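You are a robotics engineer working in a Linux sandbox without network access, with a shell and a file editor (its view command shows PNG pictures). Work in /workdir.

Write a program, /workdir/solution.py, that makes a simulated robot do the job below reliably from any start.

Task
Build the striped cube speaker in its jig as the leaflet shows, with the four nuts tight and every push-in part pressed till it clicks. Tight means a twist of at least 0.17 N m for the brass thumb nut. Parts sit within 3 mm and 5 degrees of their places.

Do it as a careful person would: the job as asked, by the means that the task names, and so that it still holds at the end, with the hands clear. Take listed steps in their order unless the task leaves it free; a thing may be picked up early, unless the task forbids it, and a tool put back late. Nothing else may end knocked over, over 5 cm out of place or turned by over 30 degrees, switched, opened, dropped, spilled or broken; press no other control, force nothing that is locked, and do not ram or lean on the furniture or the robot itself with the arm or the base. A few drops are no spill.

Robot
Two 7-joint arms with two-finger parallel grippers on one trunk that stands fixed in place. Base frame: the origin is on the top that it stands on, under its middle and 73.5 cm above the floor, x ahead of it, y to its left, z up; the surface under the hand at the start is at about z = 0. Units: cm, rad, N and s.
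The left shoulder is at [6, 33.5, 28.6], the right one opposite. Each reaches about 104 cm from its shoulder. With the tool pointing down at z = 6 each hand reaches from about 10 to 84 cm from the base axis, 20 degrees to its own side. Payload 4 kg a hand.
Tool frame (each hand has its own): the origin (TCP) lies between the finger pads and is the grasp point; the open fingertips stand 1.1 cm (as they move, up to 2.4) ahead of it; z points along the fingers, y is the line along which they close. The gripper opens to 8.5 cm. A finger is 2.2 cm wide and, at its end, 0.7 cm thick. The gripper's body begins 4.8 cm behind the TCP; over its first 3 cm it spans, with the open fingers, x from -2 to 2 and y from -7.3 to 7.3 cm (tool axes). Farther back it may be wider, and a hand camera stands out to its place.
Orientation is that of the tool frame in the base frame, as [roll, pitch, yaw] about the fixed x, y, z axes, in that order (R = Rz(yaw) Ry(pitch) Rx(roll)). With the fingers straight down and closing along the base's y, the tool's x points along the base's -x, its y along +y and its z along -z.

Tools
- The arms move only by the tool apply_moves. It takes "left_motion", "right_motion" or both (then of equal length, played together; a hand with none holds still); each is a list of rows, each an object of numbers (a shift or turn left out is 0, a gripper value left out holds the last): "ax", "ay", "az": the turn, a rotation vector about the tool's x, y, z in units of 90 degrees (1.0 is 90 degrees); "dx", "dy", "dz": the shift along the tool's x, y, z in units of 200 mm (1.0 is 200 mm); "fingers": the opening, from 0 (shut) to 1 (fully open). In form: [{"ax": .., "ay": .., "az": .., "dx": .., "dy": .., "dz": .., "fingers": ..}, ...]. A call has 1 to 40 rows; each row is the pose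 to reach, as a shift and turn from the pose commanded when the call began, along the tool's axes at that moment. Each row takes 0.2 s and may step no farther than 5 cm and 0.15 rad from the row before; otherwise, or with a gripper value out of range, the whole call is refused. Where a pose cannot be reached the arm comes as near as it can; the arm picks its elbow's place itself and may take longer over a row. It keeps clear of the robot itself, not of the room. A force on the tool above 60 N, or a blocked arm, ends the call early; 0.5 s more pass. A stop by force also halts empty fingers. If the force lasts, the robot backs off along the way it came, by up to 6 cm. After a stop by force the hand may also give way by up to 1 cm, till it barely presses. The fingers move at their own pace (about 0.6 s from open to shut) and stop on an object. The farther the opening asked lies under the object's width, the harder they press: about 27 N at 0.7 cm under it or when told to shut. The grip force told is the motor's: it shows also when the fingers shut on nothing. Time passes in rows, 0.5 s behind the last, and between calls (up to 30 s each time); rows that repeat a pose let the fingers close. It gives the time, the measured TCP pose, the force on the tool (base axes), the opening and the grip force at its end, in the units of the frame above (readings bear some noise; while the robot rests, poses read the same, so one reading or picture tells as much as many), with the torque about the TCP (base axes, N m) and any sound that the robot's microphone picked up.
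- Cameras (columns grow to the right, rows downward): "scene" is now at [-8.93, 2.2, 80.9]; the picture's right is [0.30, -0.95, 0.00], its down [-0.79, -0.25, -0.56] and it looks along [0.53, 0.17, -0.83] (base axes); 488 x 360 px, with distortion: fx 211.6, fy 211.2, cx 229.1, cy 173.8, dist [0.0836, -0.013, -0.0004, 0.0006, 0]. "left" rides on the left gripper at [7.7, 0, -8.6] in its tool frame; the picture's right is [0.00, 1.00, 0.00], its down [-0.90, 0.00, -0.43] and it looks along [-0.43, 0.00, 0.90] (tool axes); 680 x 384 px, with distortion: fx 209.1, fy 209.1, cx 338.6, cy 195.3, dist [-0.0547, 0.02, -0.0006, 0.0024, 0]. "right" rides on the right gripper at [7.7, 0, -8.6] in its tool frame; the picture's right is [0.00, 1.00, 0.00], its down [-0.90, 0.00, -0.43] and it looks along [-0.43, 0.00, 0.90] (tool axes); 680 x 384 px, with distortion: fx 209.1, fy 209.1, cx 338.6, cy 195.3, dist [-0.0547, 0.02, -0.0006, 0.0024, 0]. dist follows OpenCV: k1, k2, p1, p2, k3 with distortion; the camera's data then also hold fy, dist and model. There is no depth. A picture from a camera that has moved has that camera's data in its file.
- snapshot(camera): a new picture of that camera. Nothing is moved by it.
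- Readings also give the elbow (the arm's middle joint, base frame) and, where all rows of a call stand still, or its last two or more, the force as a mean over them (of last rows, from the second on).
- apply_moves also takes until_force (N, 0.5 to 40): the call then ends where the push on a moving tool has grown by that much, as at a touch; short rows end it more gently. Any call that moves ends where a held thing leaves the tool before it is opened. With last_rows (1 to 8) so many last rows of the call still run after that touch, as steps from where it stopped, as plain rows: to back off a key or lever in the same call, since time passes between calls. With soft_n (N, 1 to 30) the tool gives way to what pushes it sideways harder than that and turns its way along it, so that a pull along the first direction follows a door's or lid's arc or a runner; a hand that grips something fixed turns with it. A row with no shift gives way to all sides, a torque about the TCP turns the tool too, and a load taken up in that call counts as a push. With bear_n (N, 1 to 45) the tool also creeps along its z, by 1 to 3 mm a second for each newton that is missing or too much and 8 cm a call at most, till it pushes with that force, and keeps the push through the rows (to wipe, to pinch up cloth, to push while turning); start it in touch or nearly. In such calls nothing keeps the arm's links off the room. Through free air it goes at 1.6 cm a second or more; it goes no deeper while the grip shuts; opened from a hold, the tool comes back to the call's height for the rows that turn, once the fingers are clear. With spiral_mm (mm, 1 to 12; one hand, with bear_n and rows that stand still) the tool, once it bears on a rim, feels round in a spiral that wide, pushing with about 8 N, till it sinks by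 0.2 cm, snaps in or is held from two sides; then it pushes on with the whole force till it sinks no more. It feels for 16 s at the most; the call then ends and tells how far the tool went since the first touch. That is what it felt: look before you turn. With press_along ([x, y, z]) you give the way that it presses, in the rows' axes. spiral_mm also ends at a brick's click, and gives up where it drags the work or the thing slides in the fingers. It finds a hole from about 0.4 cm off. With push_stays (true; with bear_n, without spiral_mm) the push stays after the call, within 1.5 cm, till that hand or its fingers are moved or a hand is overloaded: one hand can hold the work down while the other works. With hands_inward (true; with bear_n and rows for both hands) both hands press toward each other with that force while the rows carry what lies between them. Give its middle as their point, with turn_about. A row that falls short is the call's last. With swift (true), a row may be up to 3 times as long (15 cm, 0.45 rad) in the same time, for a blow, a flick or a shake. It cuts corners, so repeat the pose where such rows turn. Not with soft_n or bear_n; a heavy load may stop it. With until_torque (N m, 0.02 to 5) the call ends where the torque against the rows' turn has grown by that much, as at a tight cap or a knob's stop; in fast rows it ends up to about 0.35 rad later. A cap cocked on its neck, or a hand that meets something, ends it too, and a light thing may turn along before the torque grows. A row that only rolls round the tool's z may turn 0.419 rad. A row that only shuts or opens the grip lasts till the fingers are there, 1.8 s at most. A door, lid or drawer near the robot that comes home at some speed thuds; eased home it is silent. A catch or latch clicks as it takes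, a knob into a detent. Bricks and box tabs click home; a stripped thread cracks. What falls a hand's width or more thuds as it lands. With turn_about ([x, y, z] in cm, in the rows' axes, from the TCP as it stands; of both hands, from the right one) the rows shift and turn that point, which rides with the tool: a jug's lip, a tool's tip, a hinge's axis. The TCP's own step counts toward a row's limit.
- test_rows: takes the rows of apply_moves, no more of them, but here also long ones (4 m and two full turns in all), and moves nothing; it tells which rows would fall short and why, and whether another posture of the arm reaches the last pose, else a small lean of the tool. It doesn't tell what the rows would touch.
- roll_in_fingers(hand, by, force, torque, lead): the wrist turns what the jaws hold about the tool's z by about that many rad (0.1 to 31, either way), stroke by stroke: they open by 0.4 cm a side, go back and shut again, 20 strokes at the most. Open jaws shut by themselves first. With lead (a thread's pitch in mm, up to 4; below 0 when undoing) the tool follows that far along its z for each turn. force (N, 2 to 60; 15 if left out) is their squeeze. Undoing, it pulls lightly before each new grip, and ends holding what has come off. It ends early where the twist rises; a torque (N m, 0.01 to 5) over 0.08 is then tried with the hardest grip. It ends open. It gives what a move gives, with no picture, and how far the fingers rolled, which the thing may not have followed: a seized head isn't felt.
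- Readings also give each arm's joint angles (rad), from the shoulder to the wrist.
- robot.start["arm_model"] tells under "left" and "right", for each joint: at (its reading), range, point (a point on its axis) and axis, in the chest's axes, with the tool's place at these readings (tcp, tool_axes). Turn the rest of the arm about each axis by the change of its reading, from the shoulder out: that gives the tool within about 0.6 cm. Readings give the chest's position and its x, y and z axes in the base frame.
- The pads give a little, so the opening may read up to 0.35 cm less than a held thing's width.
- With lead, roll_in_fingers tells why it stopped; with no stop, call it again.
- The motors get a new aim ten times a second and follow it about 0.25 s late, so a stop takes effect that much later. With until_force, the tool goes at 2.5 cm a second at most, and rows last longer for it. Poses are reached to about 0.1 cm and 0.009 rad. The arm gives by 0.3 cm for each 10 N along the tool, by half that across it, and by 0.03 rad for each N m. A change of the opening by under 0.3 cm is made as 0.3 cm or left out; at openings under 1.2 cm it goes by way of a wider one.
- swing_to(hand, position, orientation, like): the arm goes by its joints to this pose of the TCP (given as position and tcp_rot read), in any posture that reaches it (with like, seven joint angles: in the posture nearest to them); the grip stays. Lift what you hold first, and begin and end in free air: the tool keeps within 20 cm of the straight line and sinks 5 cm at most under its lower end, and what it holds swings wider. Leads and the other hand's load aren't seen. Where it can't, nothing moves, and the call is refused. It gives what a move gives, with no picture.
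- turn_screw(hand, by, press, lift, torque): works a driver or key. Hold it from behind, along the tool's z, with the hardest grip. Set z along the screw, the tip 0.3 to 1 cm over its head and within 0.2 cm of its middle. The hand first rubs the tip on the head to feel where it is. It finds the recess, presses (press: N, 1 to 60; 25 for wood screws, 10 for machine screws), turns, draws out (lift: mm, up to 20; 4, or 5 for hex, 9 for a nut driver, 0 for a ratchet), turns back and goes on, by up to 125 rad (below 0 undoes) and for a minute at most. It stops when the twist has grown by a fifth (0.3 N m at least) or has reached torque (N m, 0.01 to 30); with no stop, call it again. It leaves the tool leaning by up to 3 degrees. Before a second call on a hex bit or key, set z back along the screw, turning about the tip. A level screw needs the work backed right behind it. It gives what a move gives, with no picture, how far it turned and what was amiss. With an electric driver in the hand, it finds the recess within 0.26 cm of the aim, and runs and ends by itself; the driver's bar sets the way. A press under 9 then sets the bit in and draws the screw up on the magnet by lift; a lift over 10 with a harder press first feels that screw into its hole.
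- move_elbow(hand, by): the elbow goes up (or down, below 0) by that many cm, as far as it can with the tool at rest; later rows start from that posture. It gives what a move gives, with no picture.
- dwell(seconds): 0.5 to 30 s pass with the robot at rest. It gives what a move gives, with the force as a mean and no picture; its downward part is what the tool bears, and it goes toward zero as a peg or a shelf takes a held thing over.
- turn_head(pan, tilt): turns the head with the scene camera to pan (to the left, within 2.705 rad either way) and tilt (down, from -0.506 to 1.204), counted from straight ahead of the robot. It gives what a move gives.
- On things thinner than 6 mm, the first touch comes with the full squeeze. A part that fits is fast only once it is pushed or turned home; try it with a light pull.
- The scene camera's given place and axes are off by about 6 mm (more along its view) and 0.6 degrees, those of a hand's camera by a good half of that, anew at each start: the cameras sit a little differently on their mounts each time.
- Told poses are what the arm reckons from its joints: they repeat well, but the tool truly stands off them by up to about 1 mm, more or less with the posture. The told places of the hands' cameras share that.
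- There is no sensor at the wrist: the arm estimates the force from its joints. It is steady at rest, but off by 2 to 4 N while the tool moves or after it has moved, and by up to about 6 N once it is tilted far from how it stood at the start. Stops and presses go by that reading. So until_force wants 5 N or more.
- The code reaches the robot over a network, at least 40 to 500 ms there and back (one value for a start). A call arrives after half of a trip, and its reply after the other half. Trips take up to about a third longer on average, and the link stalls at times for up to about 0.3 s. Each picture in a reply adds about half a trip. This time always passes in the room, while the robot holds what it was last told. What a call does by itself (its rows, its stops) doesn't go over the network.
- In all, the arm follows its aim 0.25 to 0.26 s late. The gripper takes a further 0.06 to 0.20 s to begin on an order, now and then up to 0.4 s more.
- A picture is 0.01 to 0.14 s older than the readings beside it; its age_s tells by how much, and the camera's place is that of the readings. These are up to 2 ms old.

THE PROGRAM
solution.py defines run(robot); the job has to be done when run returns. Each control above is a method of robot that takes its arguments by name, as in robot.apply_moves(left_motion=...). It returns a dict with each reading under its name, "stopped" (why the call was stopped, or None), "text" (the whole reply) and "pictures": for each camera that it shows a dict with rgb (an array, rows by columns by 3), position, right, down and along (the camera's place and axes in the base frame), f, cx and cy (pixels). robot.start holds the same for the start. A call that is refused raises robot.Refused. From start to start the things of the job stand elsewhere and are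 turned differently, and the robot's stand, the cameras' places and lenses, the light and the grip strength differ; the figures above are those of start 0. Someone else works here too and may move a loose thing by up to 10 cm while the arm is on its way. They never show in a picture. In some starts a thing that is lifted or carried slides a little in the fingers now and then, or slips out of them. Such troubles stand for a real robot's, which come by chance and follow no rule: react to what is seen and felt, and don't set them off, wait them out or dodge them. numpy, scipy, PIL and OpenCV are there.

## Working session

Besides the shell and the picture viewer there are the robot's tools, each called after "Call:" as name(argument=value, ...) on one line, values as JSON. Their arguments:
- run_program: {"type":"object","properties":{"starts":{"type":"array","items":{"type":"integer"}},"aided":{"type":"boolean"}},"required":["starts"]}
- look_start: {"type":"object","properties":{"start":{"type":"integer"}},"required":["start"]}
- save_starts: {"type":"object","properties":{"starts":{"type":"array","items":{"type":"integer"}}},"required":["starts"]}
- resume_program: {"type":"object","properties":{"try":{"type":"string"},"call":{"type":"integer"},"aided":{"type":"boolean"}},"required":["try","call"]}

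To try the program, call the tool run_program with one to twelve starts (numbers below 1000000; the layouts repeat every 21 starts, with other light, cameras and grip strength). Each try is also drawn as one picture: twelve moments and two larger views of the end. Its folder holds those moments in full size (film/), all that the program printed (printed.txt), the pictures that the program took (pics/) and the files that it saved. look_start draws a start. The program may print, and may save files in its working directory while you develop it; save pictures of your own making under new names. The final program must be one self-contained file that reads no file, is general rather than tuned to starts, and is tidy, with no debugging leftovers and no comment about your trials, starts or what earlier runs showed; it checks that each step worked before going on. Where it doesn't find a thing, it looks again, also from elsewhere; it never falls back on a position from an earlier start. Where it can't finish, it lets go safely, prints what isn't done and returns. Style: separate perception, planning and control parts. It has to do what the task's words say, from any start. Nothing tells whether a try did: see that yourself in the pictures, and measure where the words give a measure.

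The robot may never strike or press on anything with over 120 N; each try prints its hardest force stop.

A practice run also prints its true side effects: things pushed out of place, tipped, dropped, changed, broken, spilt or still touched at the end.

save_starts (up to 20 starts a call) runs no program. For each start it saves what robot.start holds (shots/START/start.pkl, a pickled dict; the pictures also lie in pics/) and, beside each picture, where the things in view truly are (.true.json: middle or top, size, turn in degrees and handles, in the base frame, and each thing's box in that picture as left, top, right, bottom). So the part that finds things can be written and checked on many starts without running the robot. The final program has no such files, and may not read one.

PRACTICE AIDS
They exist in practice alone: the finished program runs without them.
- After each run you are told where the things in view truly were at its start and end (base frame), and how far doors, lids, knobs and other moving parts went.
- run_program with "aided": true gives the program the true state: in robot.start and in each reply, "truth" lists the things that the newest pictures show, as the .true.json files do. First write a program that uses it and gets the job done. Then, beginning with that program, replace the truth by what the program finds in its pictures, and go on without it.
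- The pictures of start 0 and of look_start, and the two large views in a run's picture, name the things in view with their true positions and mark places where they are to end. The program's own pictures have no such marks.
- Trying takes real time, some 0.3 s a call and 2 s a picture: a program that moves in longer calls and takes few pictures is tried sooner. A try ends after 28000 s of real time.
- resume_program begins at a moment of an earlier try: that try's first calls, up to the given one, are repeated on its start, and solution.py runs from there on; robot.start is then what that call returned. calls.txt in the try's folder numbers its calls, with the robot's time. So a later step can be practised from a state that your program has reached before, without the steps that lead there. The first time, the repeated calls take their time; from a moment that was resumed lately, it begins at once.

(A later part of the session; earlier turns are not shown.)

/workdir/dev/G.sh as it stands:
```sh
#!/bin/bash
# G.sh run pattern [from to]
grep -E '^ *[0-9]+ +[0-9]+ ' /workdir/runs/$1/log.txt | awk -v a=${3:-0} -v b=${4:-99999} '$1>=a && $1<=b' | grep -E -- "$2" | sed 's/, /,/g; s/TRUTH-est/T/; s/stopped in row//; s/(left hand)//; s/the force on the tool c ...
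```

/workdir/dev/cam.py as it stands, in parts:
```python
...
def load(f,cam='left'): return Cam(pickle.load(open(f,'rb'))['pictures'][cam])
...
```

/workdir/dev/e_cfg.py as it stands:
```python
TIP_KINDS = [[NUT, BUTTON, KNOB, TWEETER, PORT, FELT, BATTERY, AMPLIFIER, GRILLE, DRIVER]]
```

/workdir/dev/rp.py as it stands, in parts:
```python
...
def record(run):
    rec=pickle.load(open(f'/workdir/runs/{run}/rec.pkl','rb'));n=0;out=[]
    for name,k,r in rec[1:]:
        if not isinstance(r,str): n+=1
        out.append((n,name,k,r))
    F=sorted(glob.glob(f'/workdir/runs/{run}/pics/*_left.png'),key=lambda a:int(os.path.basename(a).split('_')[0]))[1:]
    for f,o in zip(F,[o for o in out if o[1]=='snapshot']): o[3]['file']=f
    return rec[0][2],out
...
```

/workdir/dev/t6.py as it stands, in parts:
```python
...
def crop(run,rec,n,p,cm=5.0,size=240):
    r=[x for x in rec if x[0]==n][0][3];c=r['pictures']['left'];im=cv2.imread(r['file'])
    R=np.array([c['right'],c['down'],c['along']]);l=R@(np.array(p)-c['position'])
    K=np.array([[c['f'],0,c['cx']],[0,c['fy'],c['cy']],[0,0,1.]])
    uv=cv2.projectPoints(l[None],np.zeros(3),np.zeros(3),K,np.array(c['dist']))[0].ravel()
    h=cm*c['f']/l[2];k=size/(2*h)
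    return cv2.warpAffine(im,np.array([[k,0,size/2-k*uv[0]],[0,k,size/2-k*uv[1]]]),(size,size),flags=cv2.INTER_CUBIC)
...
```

Call:
run_program(starts=[3], aided=true)

```text
start 3: the program ran to its end; ended at 171 s after 73 calls; force stops 0; side effects: none; picture: runs/019_start3/film.png
truly, at the start (base frame, cm): felt damper middle [28.4, 26.8, 2.0], turned -180.0 degrees; birch ring middle [96.6, 26.7, 1.0], turned -164.0 degrees; walnut ring middle [80.5, 30.1, 1.0], turned 170.0 degrees; birch ring middle [79.8, 14.8, 1.0], turned 177.0 degrees; walnut ring middle [100.8, 10.6, 1.0], turned 176.0 degrees; birch driver board middle [43.8, 12.2, 0.8], turned 178.0 degrees; white cone driver middle [68.0, 28.1, 1.8], turned -176.0 degrees; walnut front plate middle [28.3, 10.0, 1.0], turned -161.0 degrees; battery pack middle [47.5, 24.8, 1.1], turned 178.0 degrees; amplifier module middle [42.8, 22.6, 1.1], turned -180.0 degrees; port tube middle [39.1, 26.1, 2.4], turned 167.0 degrees; brass thumb nut middle [48.7, 30.8, 0.7], turned -174.0 degrees; brass thumb nut middle [46.5, 36.4, 0.7], turned 175.0 degrees; brass thumb nut middle [41.0, 34.5, 0.7], turned -156.0 degrees; brass thumb nut middle [35.2, 32.7, 0.7], turned -149.0 degrees; copper dome tweeter middle [24.2, 25.4, 0.9], turned -168.0 degrees
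truly, at the end (base frame, cm): felt damper middle [28.4, 26.8, 2.0], turned -180.0 degrees; birch ring middle [96.6, 26.7, 1.0], turned -164.0 degrees; walnut ring middle [80.5, 30.1, 1.0], turned 170.0 degrees; birch ring middle [79.8, 14.8, 1.0], turned 177.0 degrees; walnut ring middle [100.8, 10.6, 1.0], turned 176.0 degrees; birch driver board middle [43.8, 12.2, 0.8], turned 178.0 degrees; white cone driver middle [68.0, 28.1, 1.8], turned -176.0 degrees; walnut front plate middle [28.3, 10.0, 1.0], turned -161.0 degrees; battery pack middle [47.5, 24.8, 1.1], turned 178.0 degrees; amplifier module middle [42.8, 22.6, 1.1], turned -180.0 degrees; port tube middle [39.1, 26.1, 2.4], turned 167.0 degrees; brass thumb nut middle [48.7, 30.8, 0.7], turned -174.0 degrees; brass thumb nut middle [46.5, 36.4, 0.7], turned 175.0 degrees; brass thumb nut middle [42.6, 33.2, 0.7], turned 94.0 degrees; brass thumb nut middle [35.2, 32.7, 0.7], turned -149.0 degrees; copper dome tweeter middle [24.2, 25.4, 0.9], turned -168.0 degrees
solution.py:61: RuntimeWarning: invalid value encountered in arccos
  return np.arccos(min(1.0, pose[2, 2]))
Traceback (most recent call last):
  File "solution.py", line 1985, in run
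    try: _run(_Spy(robot))
         ~~~~^^^^^^^^^^^^^
  File "solution.py", line 1925, in run
    dbg('LIES', kind.name, c, round(np.degrees(tilt_of(part.pose))), T and (T[0]['centre'], T[0]['yaw'], T[0]['tilt']))
                              ~~~~~^^^^^^^^^^^^^^^^^^^^^^^^^^^^^^^^
ValueError: cannot convert float NaN to integer
```

```bash
cd /workdir && sed -i 's/np.arccos(min(1.0, pose\[2, 2\]))/np.arccos(np.clip(pose[2, 2], -1, 1))/' src/10_geometry.py && ./build.sh dev/e_cfg.py dev/e_tip.py; W=200 Q=1 dev/G.sh 019_start3 '.' 29 | cut -c1-190
```

```text
1987 lines
 29 86 # apply 21 [35.59,34.41,17.98] w 3.360 F [-1.3,0.9,-0.5] T 0.060 q [0.52,0.28,0.38,2.07,0.21,0.99,-0.76] 
 30 91 # apply 21 [42.79,30.19,9.78] w 3.360 F [-1.3,0.8,-0.4] T -0.070 q [0.85,0.81,0.7,1.77,-0.03,1.06,-2.17] 
 31 92 # apply 2 [42.78,30.23,8.31] w 3.360 F [-1.3,1.6,0.5] T 0.010 q [0.84,0.84,0.7,1.78,-0.04,1.03,-2.17] 
 33 94 # apply 3 [41.85,32.41,4.76] w 3.360 F [-0.8,0.3,-0.6] T 0.070 q [0.8,0.9,0.68,1.85,-0.06,0.9,-2.15] 
 34 95 # apply 5 until_f=6.0 [41.38,33.59,2.83] w 3.360 F [-0.2,0.2,0.1] T -0.020 q [0.78,0.93,0.67,1.88,-0.07,0.84,-2.15] 
 35 97 # apply 1 [41.4,33.48,2.88] w 2.400 F [-0.1,0.0,-0.1] T -0.050 q [0.78,0.92,0.66,1.88,-0.07,0.83,-2.14] 
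 36 97 take thumb nut off [-0.07,0.01,-0.03] agree 1.000 0.000 w 2.400 T [0.04,-0.12,-0.0] yaw -156.0 tilt 0
 37 98 MOVED brass thumb nut [40.9,34.6,2.2] [-0.1,0.1,1.5] tilt 0
 37 98 # apply 3 [41.38,33.5,4.37] w 2.400 F [-1.3,-0.5,-1.6] T -0.150 q [0.79,0.9,0.68,1.88,-0.06,0.87,-2.14] 
 38 103 MOVED brass thumb nut [41.9,32.8,4.1] [1.0,-1.8,1.9] tilt 73
 38 103 # apply 21 [43.57,32.79,5.85] w 2.400 F [-0.9,-0.4,0.7] T -0.070 q [0.02,1.0,-0.02,1.34,0.06,1.51,-0.33] 
 39 105 MOVED brass thumb nut [42.2,33.5,2.4] [1.3,-1.1,0.2] tilt 79
 39 105 # apply 8 [43.96,33.54,3.95] w 2.400 F [-0.2,0.1,0.0] T 0.010 q [-0.06,1.1,-0.11,1.24,0.08,1.59,-0.05] 
 40 106 MOVED brass thumb nut [42.2,33.4,1.2] [0.0,-0.1,-1.2] tilt 79
 40 106 # apply 3 until_f=6.0 [43.98,33.49,2.86] w 2.400 F [-0.5,1.2,4.6] T 0.180 q [-0.06,1.13,-0.1,1.24,0.08,1.58,-0.05] 
 41 108 MOVED brass thumb nut [42.4,33.7,1.2] [0.2,0.3,0.0] tilt 90
 41 108 # apply 1 [43.98,33.49,2.85] w 3.410 F [0.0,1.1,-0.2] T 0.180 q [-0.06,1.13,-0.1,1.23,0.08,1.58,-0.05] 
 42 109 MOVED brass thumb nut [42.4,33.5,1.2] [0.0,-0.2,0.0] tilt 90
 42 109 # apply 4 [45.36,33.49,3.99] w 3.410 F [-0.3,0.9,-0.6] T 0.170 q [-0.06,1.13,-0.1,1.17,0.08,1.64,-0.05] 
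 43 114 # apply 21 [40.79,35.43,10.42] w 3.410 F [0.4,-0.1,0.0] T 0.030 q [0.2,0.55,0.37,1.92,-0.2,0.94,-1.38] 
 44 117 # apply 11 [39.9,35.68,10.37] w 3.410 F [0.3,0.8,-0.7] T 0.110 q [0.34,0.43,0.55,2.16,-0.38,0.64,-1.87] 
 45 118 # apply 1 [39.9,35.68,10.36] w 8.520 F [0.2,0.8,-0.7] T 0.110 q [0.34,0.43,0.55,2.16,-0.38,0.64,-1.87] 
 47 122 # apply 17 [43.55,36.09,10.43] w 8.520 F [-0.2,0.0,-0.4] T 0.050 q [0.06,0.46,0.19,2.03,-0.13,0.66,-0.82] 
 49 127 # apply 17 [44.89,32.75,10.43] w 8.520 F [-0.8,1.1,-0.2] T -0.020 q [-0.14,0.48,-0.19,1.99,0.15,0.67,0.1] 
 51 131 # apply 17 [42.0,30.5,10.39] w 8.520 F [-0.7,0.7,-0.1] T -0.040 q [-0.35,0.5,-0.56,2.07,0.42,0.68,1.08] 
 52 131 LIES thumb nut [42.0,33.5,1.18] 90 ([42.4,33.5,1.2],90.0,90)
 52 131 TURN thumb nut 11 > 45 (np.int64(0),np.float64(0.38977087211959105)) w 2.400 [41.61,33.5,1.98]
 53 136 # apply 20 [40.74,33.51,9.14] w 3.430 F [1.0,1.3,0.5] T 0.020 q [-0.09,0.37,-0.08,2.32,0.09,0.26,-0.07] 
 55 138 # apply 3 [41.64,33.47,4.97] w 3.430 F [-0.5,0.7,1.5] T 0.050 q [-0.04,0.51,-0.03,2.34,0.11,0.1,-0.08] 
 56 139 # apply 5 until_f=6.0 [42.03,33.52,2.82] w 3.430 F [0.0,1.2,-1.2] T 0.070 q [-0.03,0.58,-0.01,2.34,0.11,0.03,-0.09] 
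 57 140 # apply 1 [42.02,33.52,2.82] w 2.350 F [0.1,1.2,-1.2] T 0.040 q [-0.03,0.58,-0.01,2.34,0.11,0.02,-0.09] 
 59 142 MOVED brass thumb nut [42.4,33.5,2.7] [0.2,0.0,0.3] tilt 90
 59 142 # apply 3 [41.98,33.5,4.29] w 2.350 F [0.8,0.1,-1.2] T 0.010 q [-0.04,0.53,-0.02,2.33,0.1,0.08,-0.09] 
 60 145 MOVED brass thumb nut [42.1,33.4,2.7] [-0.3,-0.1,0.0] tilt 146
 60 145 # apply 13 [43.16,33.51,3.86] w 2.350 F [0.0,0.9,-0.2] T 0.190 q [-0.04,1.08,-0.05,1.29,0.04,1.56,-0.03] 
 61 146 MOVED brass thumb nut [42.1,33.5,1.3] [-0.1,0.1,0.1] tilt 146
 61 146 # apply 4 until_f=6.0 [43.15,33.52,2.49] w 2.350 F [-0.7,2.1,1.5] T 0.230 q [-0.04,1.11,-0.05,1.28,0.04,1.54,-0.03] 
 62 148 MOVED brass thumb nut [42.6,33.2,0.7] [0.2,-0.3,-0.5] tilt 180
 62 148 # apply 1 [43.15,33.52,2.49] w 3.360 F [-0.8,1.9,0.5] T 0.210 q [-0.04,1.11,-0.05,1.28,0.04,1.53,-0.03] 
 63 149 # apply 4 [44.58,33.49,3.85] w 3.360 F [0.6,0.6,-0.4] T 0.080 q [-0.04,1.11,-0.05,1.22,0.04,1.6,-0.02] 
 64 154 # apply 21 [40.72,35.39,9.86] w 3.360 F [-0.8,1.2,0.5] T 0.100 q [0.23,0.57,0.41,1.92,-0.23,0.93,-1.35] 
 65 157 # apply 11 [39.95,35.63,9.96] w 3.360 F [0.1,0.5,-0.2] T 0.050 q [0.36,0.45,0.58,2.16,-0.41,0.64,-1.82] 
 66 158 # apply 1 [39.95,35.63,9.95] w 8.520 F [0.1,0.5,-0.1] T 0.040 q [0.36,0.45,0.58,2.16,-0.41,0.64,-1.82] 
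 68 162 # apply 17 [43.52,36.14,9.92] w 8.520 F [-0.4,0.3,0.5] T 0.000 q [0.08,0.47,0.22,2.05,-0.16,0.64,-0.8] 
 70 167 # apply 17 [44.82,32.71,9.84] w 8.520 F [0.1,1.0,0.1] T 0.030 q [-0.1,0.49,-0.14,2.0,0.11,0.65,0.15] 
 72 171 # apply 17 [42.12,30.56,9.92] w 8.520 F [-0.2,-0.3,0.3] T -0.060 q [-0.31,0.51,-0.51,2.07,0.39,0.66,1.1] 
 73 171 Traceback (most recent call last):
```

Call:
run_program(starts=[3,12], aided=true)

```text
start 3: the program ran to its end; ended at 497 s after 246 calls; force stops 0; side effects: none; picture: runs/020_start3/film.png
truly, at the start (base frame, cm): felt damper middle [28.4, 26.8, 2.0], turned -180.0 degrees; birch ring middle [96.6, 26.7, 1.0], turned -164.0 degrees; walnut ring middle [80.5, 30.1, 1.0], turned 170.0 degrees; birch ring middle [79.8, 14.8, 1.0], turned 177.0 degrees; walnut ring middle [100.8, 10.6, 1.0], turned 176.0 degrees; birch driver board middle [43.8, 12.2, 0.8], turned 178.0 degrees; white cone driver middle [68.0, 28.1, 1.8], turned -176.0 degrees; walnut front plate middle [28.3, 10.0, 1.0], turned -161.0 degrees; battery pack middle [47.5, 24.8, 1.1], turned 178.0 degrees; amplifier module middle [42.8, 22.6, 1.1], turned -180.0 degrees; port tube middle [39.1, 26.1, 2.4], turned 167.0 degrees; brass thumb nut middle [48.7, 30.8, 0.7], turned -174.0 degrees; brass thumb nut middle [46.5, 36.4, 0.7], turned 175.0 degrees; brass thumb nut middle [41.0, 34.5, 0.7], turned -156.0 degrees; brass thumb nut middle [35.2, 32.7, 0.7], turned -149.0 degrees; copper dome tweeter middle [24.2, 25.4, 0.9], turned -168.0 degrees
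truly, at the end (base frame, cm): felt damper middle [28.4, 26.8, 2.0], turned -180.0 degrees; birch ring middle [96.6, 26.7, 1.0], turned -164.0 degrees; walnut ring middle [80.5, 30.1, 1.0], turned 170.0 degrees; birch ring middle [79.8, 14.8, 1.0], turned 177.0 degrees; walnut ring middle [100.8, 10.6, 1.0], turned 176.0 degrees; birch driver board middle [43.8, 12.2, 0.8], turned 178.0 degrees; white cone driver middle [56.9, 26.7, 2.5], turned -70.0 degrees; walnut front plate middle [28.3, 10.0, 1.0], turned -161.0 degrees; battery pack middle [47.5, 24.8, 1.1], turned 178.0 degrees; amplifier module middle [42.8, 22.6, 1.1], turned -180.0 degrees; port tube middle [37.3, 26.1, 0.9], turned -179.0 degrees; brass thumb nut middle [52.0, 32.2, 0.7], turned -72.0 degrees; brass thumb nut middle [46.5, 36.4, 0.7], turned 175.0 degrees; brass thumb nut middle [41.0, 34.5, 0.7], turned -156.0 degrees; brass thumb nut middle [35.2, 32.7, 0.7], turned -149.0 degrees; copper dome tweeter middle [24.1, 25.4, 0.9], turned -168.0 degrees

start 12: the program ran to its end; ended at 949 s after 461 calls; force stops 0; side effects: none; picture: runs/020_start12/film.png
truly, at the start (base frame, cm): felt damper middle [32.0, 29.9, 2.0], turned 155.0 degrees; birch ring middle [90.7, 29.2, 1.0], turned -171.0 degrees; walnut ring middle [75.5, 31.6, 1.0], turned 178.0 degrees; birch ring middle [74.6, 14.7, 1.0], turned 180.0 degrees; walnut ring middle [96.8, 10.9, 1.0], turned -169.0 degrees; birch driver board middle [36.6, 12.1, 0.8], turned 175.0 degrees; white cone driver middle [62.1, 26.8, 1.8], turned -153.0 degrees; walnut front plate middle [18.1, 13.2, 1.0], turned -166.0 degrees; battery pack middle [47.1, 16.3, 1.1], turned 174.0 degrees; amplifier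 module middle [35.9, 23.0, 1.1], turned 176.0 degrees; port tube middle [30.8, 21.9, 2.4], turned -146.0 degrees; brass thumb nut middle [45.2, 29.9, 0.7], turned 174.0 degrees; brass thumb nut middle [38.9, 35.6, 0.7], turned -161.0 degrees; brass thumb nut middle [40.2, 29.8, 0.7], turned 175.0 degrees; brass thumb nut middle [27.9, 36.0, 0.7], turned -174.0 degrees; copper dome tweeter middle [21.5, 23.0, 0.9], turned 169.0 degrees
truly, at the end (base frame, cm): felt damper middle [32.0, 29.9, 2.0], turned 155.0 degrees; birch ring middle [90.7, 29.2, 1.0], turned -171.0 degrees; walnut ring middle [75.5, 31.6, 1.0], turned 178.0 degrees; birch ring middle [74.6, 14.7, 1.0], turned 180.0 degrees; walnut ring middle [96.8, 10.9, 1.0], turned -169.0 degrees; birch driver board middle [36.6, 12.1, 0.8], turned 175.0 degrees; white cone driver middle [62.1, 26.8, 1.8], turned -153.0 degrees; walnut front plate middle [18.1, 13.2, 1.0], turned -166.0 degrees; battery pack middle [85.9, 8.2, 1.1], turned 120.0 degrees; amplifier module middle [35.9, 23.0, 1.1], turned 176.0 degrees; port tube middle [62.3, 33.4, 2.4], turned 23.0 degrees; brass thumb nut middle [45.2, 29.9, 0.7], turned 174.0 degrees; brass thumb nut middle [50.4, 33.2, 0.7], turned -106.0 degrees; brass thumb nut middle [40.2, 29.8, 0.7], turned 175.0 degrees; brass thumb nut middle [27.9, 36.0, 0.7], turned -174.0 degrees; copper dome tweeter middle [21.5, 23.0, 0.9], turned 169.0 degrees
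```

```bash
cd /workdir; for s in 3 12; do echo == $s; W=130 dev/G.sh 020_start$s 'TURN|LIES|FAILED|NOPLAN|Trace' | sed 's/np.int64//; s/np.float64//; s/\(0\.[0-9][0-9]\)[0-9]\{5,\}/\1/' | cut -d' ' -f2,4-; done
```

```text
== 3
28 TURN thumb nut 56 > 34 ((1),(4.181906105786632e-17)) w 2.400 [49.3,32.0,1.29]
51 LIES thumb nut [50.0,32.0,1.18] 90 ([50.1,31.8,1.2],-90.0,90)
51 TURN thumb nut 23 > 45 ((0),(0.24)) w 2.400 [51.77,33.37,1.74]
72 LIES thumb nut [52.0,33.5,0.7] 180 ([52.1,33.6,0.7],-76.0,180)
72 TURN thumb nut 45 > 34 (array(1),(0.34)) w 2.400 [51.31,33.5,1.43]
94 LIES thumb nut [52.0,33.5,1.18] 90 ([51.8,33.3,1.2],-90.0,90)
94 TURN thumb nut 34 > 45 (array(0),(0.11)) w 2.400 [51.88,32.07,0.16]
115 LIES thumb nut [52.0,32.0,0.7] 0 ([52.0,32.2,0.7],-72.0,0)
115 TURN button 56 > 23 ((1),(0.24)) w 1.600 [57.36,33.5,0.83]
137 LIES button [58.0,33.5,0.8] 90 []
137 TURN button 56 > 23 ((0),(0.16)) w 1.600 [57.87,33.5,1.43]
160 FAILED button a move ended 1.9 cm short; out of reach
161 TURN knob 56 > 34 ((1),(6.22841632807179e-17)) w 2.000 [63.6,32.81,1.0]
162 FAILED knob a move ended 36.9 cm short; out of reach
163 TURN tweeter 23 > 23 ((2),(1.3823886806256066e-16)) w 1.900 [32.0,21.5,0.0]
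170 FAILED tweeter the fingers didn't close on it
171 TURN port tube 45 > 34 ((1),(0.08)) w 2.000 [38.0,28.35,0.98]
191 FAILED port tube the robot refused a move: it found no way there; nothing moved
192 NOPLAN felt damper
192 TURN battery 45 > 45 ((1),(5.338444097054379e-16)) w 1.800 [47.05,25.45,2.5]
193 FAILED battery a move ended 11.5 cm short; out of reach
194 NOPLAN amplifier
194 TURN grille 56 > 34 ((1),(5.446285743229295e-16)) w 5.600 [57.4,26.0,2.8]
201 FAILED grille the fingers didn't close on it
202 TURN cone driver 56 > 34 ((1),(3.794692577473055e-17)) w 5.600 [65.1,30.44,2.8]
223 LIES cone driver [66.0,32.0,2.8] 90 ([65.9,30.7,2.3],-23.0,71)
223 TURN cone driver 23 > 45 ((0),(0.26)) w 5.600 [55.4,25.66,4.4]
237 FAILED cone driver a move ended 5.7 cm short; out of reach
== 12
28 TURN thumb nut 34 > 45 ((1),(0.34)) w 2.400 [60.69,33.5,1.09]
50 LIES thumb nut [60.0,33.5,1.18] 90 ([59.8,33.3,1.2],-89.0,90)
50 TURN thumb nut 23 > 45 ((0),(0.24)) w 2.400 [60.27,33.5,1.74]
71 LIES thumb nut [60.0,33.5,0.7] 180 ([60.1,33.4,1.1],-76.0,158)
71 TURN thumb nut 56 > 34 (array(1),(1.6799227095793254e-16)) w 2.400 [60.61,33.85,1.29]
94 LIES thumb nut [60.0,33.5,1.18] 90 ([60.0,33.5,1.2],-60.0,90)
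94 TURN thumb nut 22 > 45 (array(0),(0.24)) w 2.400 [50.27,33.5,0.31]
116 LIES thumb nut [50.0,33.5,0.7] 0 ([50.4,33.2,0.7],-106.0,0)
116 TURN button 56 > 23 ((1),(0.24)) w 1.600 [55.45,33.18,0.83]
138 LIES button [56.0,33.5,0.8] 90 []
138 TURN button 56 > 11 ((0),(0.33)) w 1.600 [55.78,33.38,1.51]
160 LIES button [56.0,33.5,0.65] 180 []
160 TURN button 56 > 23 (array(1),(0.24)) w 1.600 [56.55,33.82,1.09]
182 LIES button [56.0,33.5,0.8] 90 []
182 TURN button 56 > 11 (array(0),(0.33)) w 1.600 [56.22,33.62,0.31]
205 LIES button [56.0,33.5,0.65] 0 []
205 TURN knob 56 > 34 ((1),(5.932314562470092e-16)) w 2.000 [41.2,23.0,0.99]
215 FAILED knob a move ended 22.4 cm short; out of reach
217 TURN tweeter 34 > 45 ((1),(0.26)) w 1.900 [62.69,33.5,1.3]
219 FAILED tweeter a move ended 7.7 cm short; 5 : the arm was blocked (forearm on something outside)
220 TURN port tube 45 > 34 ((1),(0.08)) w 2.000 [42.0,26.85,0.98]
241 LIES port tube [42.0,24.5,1.0] 90 ([42.0,24.7,0.9],-178.0,90)
241 TURN port tube 45 > 45 ((0),(9.396294040938488e-16)) w 2.000 [62.0,33.5,4.8]
265 FAILED port tube a move ended 2.3 cm short; out of reach
267 TURN felt damper 45 > 34 ((1),(0.13)) w 2.740 [42.0,26.46,1.34]
270 FAILED felt damper it isn't where it was
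271 TURN battery 34 > 34 ((1),(0.33)) w 5.000 [43.49,22.12,0.83]
294 LIES battery [44.0,23.0,0.9] 90 ([44.0,22.9,0.9],61.0,90)
294 TURN battery 34 > 45 ((0),(0.24)) w 5.000 [43.89,22.81,2.5]
316 LIES battery [44.0,23.0,1.1] 180 ([44.1,23.1,1.1],60.0,180)
316 TURN battery 34 > 34 (array(1),(0.33)) w 5.000 [43.49,22.12,1.67]
338 LIES battery [44.0,23.0,0.9] 90 ([44.0,22.7,0.9],-120.0,90)
338 TURN battery 34 > 45 (array(0),(0.24)) w 5.000 [85.89,8.19,0.18]
361 LIES battery [86.0,8.0,1.1] 0 ([85.9,8.2,1.1],120.0,0)
361 NOPLAN amplifier
361 TURN grille 56 > 34 ((1),(1.1384077732419165e-16)) w 5.600 [51.4,26.0,2.8]
383 LIES grille [52.0,26.0,2.8] 90 []
383 TURN grille 34 > 34 ((0),(0.08)) w 5.600 [52.0,25.77,2.18]
405 LIES grille [52.0,26.0,0.6] 180 []
405 TURN grille 56 > 34 (array(1),(8.036806134021327e-16)) w 5.600 [52.6,26.0,2.8]
428 LIES grille [52.0,26.0,2.8] 90 []
428 TURN grille 34 > 34 (array(0),(0.08)) w 5.600 [52.0,26.23,1.07]
451 LIES grille [52.0,26.0,0.6] 0 []
451 TURN cone driver 45 > 45 ((1),(3.653868404206108e-16)) w 5.600 [63.8,26.0,2.8]
459 FAILED cone driver the fingers didn't close on it
```

```bash
cd /workdir && f(){ W=230 Q=1 dev/G.sh $1 '#' $2 $3 | sed 's/ F \[[^]]*\] T [-0-9.]*//; s/ # apply//' | cut -c1-170; echo; }; f 020_start3 138 162; f 020_start12 204 219; f 020_start12 255 266
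```

```text
 138 301 21 [50.77,33.5,6.15] w 2.590 q [-0.32,0.7,-0.4,2.47,-0.3,-0.69,0.41] 
 139 302 1 [50.76,33.5,6.14] w 2.590 q [-0.32,0.7,-0.4,2.47,-0.3,-0.69,0.41] 
 141 304 5 [54.42,33.57,3.67] w 2.590 q [-0.54,1.26,-0.67,2.52,-0.13,-1.49,0.69] 
 142 305 5 until_f=6.0 [56.22,33.48,2.53] w 2.590 q [-0.54,1.26,-0.66,2.46,-0.13,-1.43,0.7] 
 143 307 1 [56.17,33.48,2.55] w 1.560 q [-0.54,1.26,-0.66,2.46,-0.13,-1.44,0.7] 
 145 308 3 [56.21,33.45,4.07] w 1.560 q [-0.54,1.22,-0.68,2.48,-0.16,-1.41,0.69] 
 146 314 18 [59.28,33.5,4.09] w 1.560 q [-0.28,1.22,-0.76,0.95,-2.52,-1.58,2.8] 
 147 315 3 until_f=6.0 [59.34,33.51,3.3] w 1.560 q [-0.28,1.23,-0.76,0.95,-2.51,-1.57,2.8] 3 : FORCE
 148 316 1 [59.34,33.5,3.31] w 2.640 q [-0.28,1.23,-0.76,0.95,-2.51,-1.57,2.8] 
 149 318 4 [59.98,33.53,5.09] w 2.640 q [-0.27,1.22,-0.77,0.9,-2.51,-1.61,2.81] 
 150 323 21 [56.7,35.3,9.44] w 2.640 q [-0.32,0.81,-0.5,1.48,-2.74,-1.04,1.02] 
 151 325 9 [55.95,35.68,9.47] w 2.640 q [-0.35,0.74,-0.49,1.6,-2.72,-0.9,0.51] 
 152 327 1 [55.95,35.68,9.47] w 8.470 q [-0.35,0.74,-0.49,1.6,-2.72,-0.9,0.51] 
 154 331 17 [59.49,36.03,9.47] w 8.470 q [-0.48,0.91,-0.81,1.46,-2.44,-1.08,1.63] 
 156 335 17 [60.95,32.76,9.45] w 8.470 q [-0.5,1.05,-1.08,1.4,-2.2,-1.25,2.74] 
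 158 338 16 [59.62,31.73,9.38] w 8.470 q [-0.52,1.58,-1.93,1.45,-1.52,-1.92,3.06] 
 159 339 9 [59.55,31.69,9.39] w 8.470 q [-0.52,1.56,-1.9,1.45,-1.54,-1.9,3.06] 
 160 340 9 [59.49,31.77,9.37] w 8.470 q [-0.53,1.56,-1.9,1.46,-1.54,-1.9,3.06] 
 161 342 4 [59.48,31.7,11.83] w 8.470 q [-0.51,1.55,-1.96,1.43,-1.54,-1.96,3.06] 
 162 344 19 [59.19,32.16,11.85] w 3.050 q [-0.52,1.56,-1.99,1.45,-1.53,-1.98,3.06] 

 205 422 # swing [56.05,30.44,9.46] w 8.460 q [0.05,0.68,0.01,1.61,-0.0,0.84,1.52] 
 206 427 21 [31.11,13.61,15.49] w 3.000 q [2.03,0.71,1.18,2.17,0.01,0.75,-0.96] 
 207 432 16 [17.83,24.01,6.02] w 3.000 q [2.36,1.08,0.77,2.42,-0.11,0.65,-2.29] 
 209 433 3 [20.31,26.35,3.87] w 3.000 q [2.25,1.17,0.71,2.49,-0.14,0.45,-2.26] 
 210 435 6 until_f=6.0 [21.81,27.73,2.51] w 3.000 q [2.23,1.27,0.74,2.52,-0.34,0.36,-2.05] 
 211 436 1 [21.8,27.74,2.52] w 1.950 q [2.23,1.27,0.74,2.52,-0.34,0.36,-2.05] 
 213 438 3 [21.81,27.68,3.73] w 1.950 q [2.24,1.23,0.77,2.53,-0.28,0.38,-2.08] 
 214 439 21 [21.82,27.69,3.73] w 1.950 q [2.24,1.23,0.77,2.53,-0.28,0.38,-2.07] 
 215 440 7 [21.82,27.69,3.73] w 1.950 q [2.24,1.23,0.77,2.53,-0.28,0.38,-2.07] 
 216 441 1 [21.82,27.69,3.73] w 2.920 q [2.24,1.23,0.77,2.53,-0.28,0.38,-2.07] 
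 217 442 4 [20.39,26.2,5.11] w 2.920 q [2.31,1.18,0.82,2.49,-0.25,0.51,-2.09] 
 218 447 21 [20.34,26.1,8.68] w 2.920 q [2.44,1.77,1.72,2.46,-0.81,1.26,-0.81] 
 219 449 6 [19.84,26.26,8.79] w 2.920 q [2.36,2.1,2.17,2.52,-0.81,1.62,-0.28] 5 : the arm was blocked (forearm on something outside)

 255 526 21 [59.9,34.96,11.36] w 3.040 q [-0.31,0.67,-0.42,1.66,-2.74,-0.69,1.08] 
 256 529 10 [59.89,35.69,11.42] w 3.040 q [-0.32,0.78,-0.48,1.44,-2.75,-1.01,0.56] 
 257 530 1 [59.87,35.69,11.39] w 8.500 q [-0.32,0.78,-0.48,1.44,-2.75,-1.01,0.56] 
 259 534 17 [63.48,36.11,11.36] w 8.500 q [-0.42,0.95,-0.78,1.26,-2.48,-1.2,1.71] 
 261 539 17 [64.95,32.67,11.44] w 8.500 q [-0.42,1.06,-1.03,1.2,-2.26,-1.33,2.86] 
 263 542 17 [63.96,31.93,11.4] w 8.500 q [-0.46,1.51,-1.9,1.25,-1.52,-1.9,3.06] 
 264 543 11 [63.96,31.92,11.45] w 8.500 q [-0.47,1.5,-1.87,1.25,-1.54,-1.88,3.06] 
 265 544 11 [63.81,32.02,11.31] w 8.500 q [-0.46,1.53,-1.93,1.26,-1.48,-1.92,3.06] 
 266 545 4 [63.75,32.22,13.16] w 8.500 q [-0.47,1.46,-1.86,1.23,-1.58,-1.88,3.06] 
```

```bash
cd /workdir/dev && cat > s3.py <<'E'
import rp,glob,sys,os,numpy as np
for d in sorted(sum([glob.glob(f'/workdir/runs/{a}*') for a in sys.argv[1:]],[])):
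    s,rec=rp.record(os.path.basename(d));R=[(n,r) for n,nm,k,r in rec if isinstance(r,dict) and 'left_elbow' in r and n>5]
    q=np.array([r['left_joint angles'] for n,r in R]);e=np.array([r['left_elbow'] for n,r in R])
    print(os.path.basename(d),'q3',abs(q[:,2]).max(),'at',R[abs(q[:,2]).argmax()][0],'q5',abs(q[:,4]).max(),'q6',q[:,5].min(),'q7',abs(q[:,6]).max(),'elbow z',e[:,2].min(),'at',R[e[:,2].argmin()][0],'y',e[:,1].min(),e[:,1].max(),'swings',sum(nm=='swing_to' for n,nm,k,r in rec),'lifts',sum(nm=='move_elbow' for n,nm,k,r in rec))
E
python s3.py 017 018; grep -l move_elbow /workdir/dev/*.py /workdir/dev/*/*.py /workdir/runs/*/calls.txt | head
```

```text
017_start23 q3 0.831 at 259 q5 0.553 q6 -0.124 q7 2.55 elbow z 38.1 at 208 y 12.81 41.01 swings 8 lifts 0
017_start25 q3 1.264 at 290 q5 0.932 q6 -0.133 q7 2.541 elbow z 38.81 at 202 y 3.89 42.31 swings 7 lifts 0
017_start27 q3 1.388 at 578 q5 1.082 q6 0.19 q7 2.475 elbow z 38.98 at 172 y 2.19 42.61 swings 8 lifts 0
017_start28 q3 1.26 at 288 q5 0.96 q6 0.175 q7 2.532 elbow z 37.41 at 196 y 2.79 42.19 swings 7 lifts 0
017_start29 q3 1.262 at 527 q5 1.023 q6 -0.126 q7 2.543 elbow z 36.49 at 202 y 4.08 43.2 swings 7 lifts 0
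017_start38 q3 1.176 at 623 q5 0.986 q6 -0.654 q7 2.532 elbow z 29.59 at 249 y 2.8 43.5 swings 8 lifts 0
018_start0 q3 0.806 at 269 q5 0.738 q6 0.281 q7 2.538 elbow z 39.58 at 265 y 9.9 39.71 swings 5 lifts 0
018_start10 q3 0.518 at 74 q5 0.475 q6 0.365 q7 2.436 elbow z 49.89 at 88 y 14.29 37.11 swings 2 lifts 0
018_start13 q3 1.005 at 183 q5 0.754 q6 0.304 q7 2.541 elbow z 38.01 at 265 y 9.2 40.1 swings 3 lifts 0
018_start3 q3 0.888 at 455 q5 0.527 q6 -0.504 q7 2.621 elbow z 31.9 at 318 y 13.31 42.09 swings 7 lifts 0
/workdir/dev/s3.py
/workdir/runs/014_start0/calls.txt
/workdir/runs/014_start3/calls.txt
/workdir/runs/015_start0/calls.txt
/workdir/runs/015_start1/calls.txt
/workdir/runs/015_start3/calls.txt
```

```bash
cd /workdir/dev && python - <<'E'
import rp,numpy as np
for run in ('014_start0','015_start0','015_start1'):
    s,rec=rp.record(run);last=None;c=0
    for n,nm,k,r in rec:
        if nm=='move_elbow' and c<5:
            c+=1;print(run,n,k['by'],last['left_joint angles'],last['left_elbow'][2],'->',r if isinstance(r,str) else (r['left_joint angles'],r['left_elbow'][2],round(r['time']-last['time'],1),np.round(np.array(r['left_position'])-last['left_position'],2).tolist(),r['stopped']))
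        if isinstance(r,dict) and 'left_elbow' in r: last=r
E
```

```text
014_start0 31 15.0 [0.487, 0.401, 0.302, 2.18, -0.211, 0.583, -1.395] 67.19 -> ([0.487, 0.401, 0.302, 2.18, -0.211, 0.581, -1.395], 67.29, 1.0, [0.0, 0.0, 0.03], None)
014_start0 51 15.0 [0.492, 0.52, 0.374, 1.967, -0.286, 0.703, -1.59] 64.99 -> ([0.492, 0.518, 0.374, 1.967, -0.286, 0.703, -1.59], 64.99, 1.0, [0.02, -0.02, 0.03], None)
014_start0 121 15.0 [0.653, 0.244, 0.326, 2.339, -0.138, 0.578, -0.74] 69.38 -> ([0.653, 0.244, 0.326, 2.339, -0.138, 0.576, -0.74], 69.4, 1.0, [0.01, -0.01, 0.02], None)
014_start0 144 15.0 [0.436, 1.211, 0.463, 0.48, -0.436, 1.496, -1.772] 43.11 -> ([0.393, 1.203, 0.255, 0.471, -0.241, 1.48, -1.822], 43.49, 1.5, [0.03, 0.01, 0.03], None)
014_start0 166 15.0 [0.19, 0.916, 0.351, 1.138, -0.304, 1.138, -1.271] 54.0 -> ([0.086, 0.902, 0.124, 1.131, -0.108, 1.115, -1.393], 54.6, 1.4, [0.0, 0.0, 0.06], None)
015_start0 227 15.0 [0.4, 1.216, 0.714, 0.531, -0.67, 1.489, -1.628] 42.8 -> ([0.311, 1.189, 0.3, 0.513, -0.284, 1.44, -1.733], 44.11, 1.8, [0.07, 0.04, 0.05], None)
015_start0 328 15.0 [-0.195, 1.41, -2.035, 1.485, 1.452, 2.044, 3.061] 35.88 -> ([-0.194, 1.41, -2.035, 1.485, 1.452, 2.044, 3.061], 35.88, 1.0, [0.0, -0.01, 0.0], None)
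015_start0 333 15.0 [-0.216, 1.419, -1.993, 1.529, 1.45, 1.998, 3.056] 35.5 -> ([-0.216, 1.419, -1.995, 1.529, 1.45, 1.998, 3.056], 35.5, 1.0, [0.0, -0.01, 0.02], None)
015_start0 338 15.0 [-0.208, 1.454, -2.047, 1.552, 1.477, 2.046, 3.061] 33.98 -> ([-0.208, 1.454, -2.047, 1.552, 1.477, 2.046, 3.061], 33.98, 1.0, [-0.01, 0.0, 0.0], None)
015_start1 523 15.0 [0.82, 0.803, 0.991, 1.805, -0.805, 0.995, -1.848] 57.38 -> ([0.374, 0.618, 0.244, 1.787, -0.209, 0.761, -2.377], 62.81, 2.3, [0.05, 0.01, 0.04], None)
```

```bash
cd /workdir/dev && cat > t7.py <<'E'
"""t7.py run kinds... : crops of the tip experiment"""
import sys,pickle,cv2,numpy as np,rp,t6
run=sys.argv[1];rec=rp.record(run)[1];o=[]
for n,name,pose,T,known,mount,it,cnt in pickle.load(open(f'/workdir/runs/{run}/tip.pkl','rb')):
    if not any(name.startswith(a) for a in sys.argv[2:]): continue
    ns=[x[0] for x in rec if x[1]=='snapshot' and x[0]<=n][-cnt:]
    h={'thumb nut':1.4,'button':1.3,'battery':2.2,'grille':1.2,'cone driver':3.6,'port tube':4.8,'felt damper':4,'knob':1.6,'tweeter':1.4,'amplifier':2.2}[name]
    c=T[0]['centre'] if T else (pose@[0,0,h/2,1])[:3]
    o+=[t6.crop(run,rec,k,c,2.0 if h in(1.3,1.4,1.6) else 3.6,150) for k in (ns+ns)[:4]]
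while len(o)%8: o.append(o[0]*0)
cv2.imwrite('/workdir/dev/v/a.png',np.vstack([np.hstack(o[i:i+8]) for i in range(0,len(o),8)]))
E
python t7.py 020_start12 thumb button battery grille; cp v/a.png v/b.png; python t7.py 020_start3 cone button
```

```text
(no output)
```

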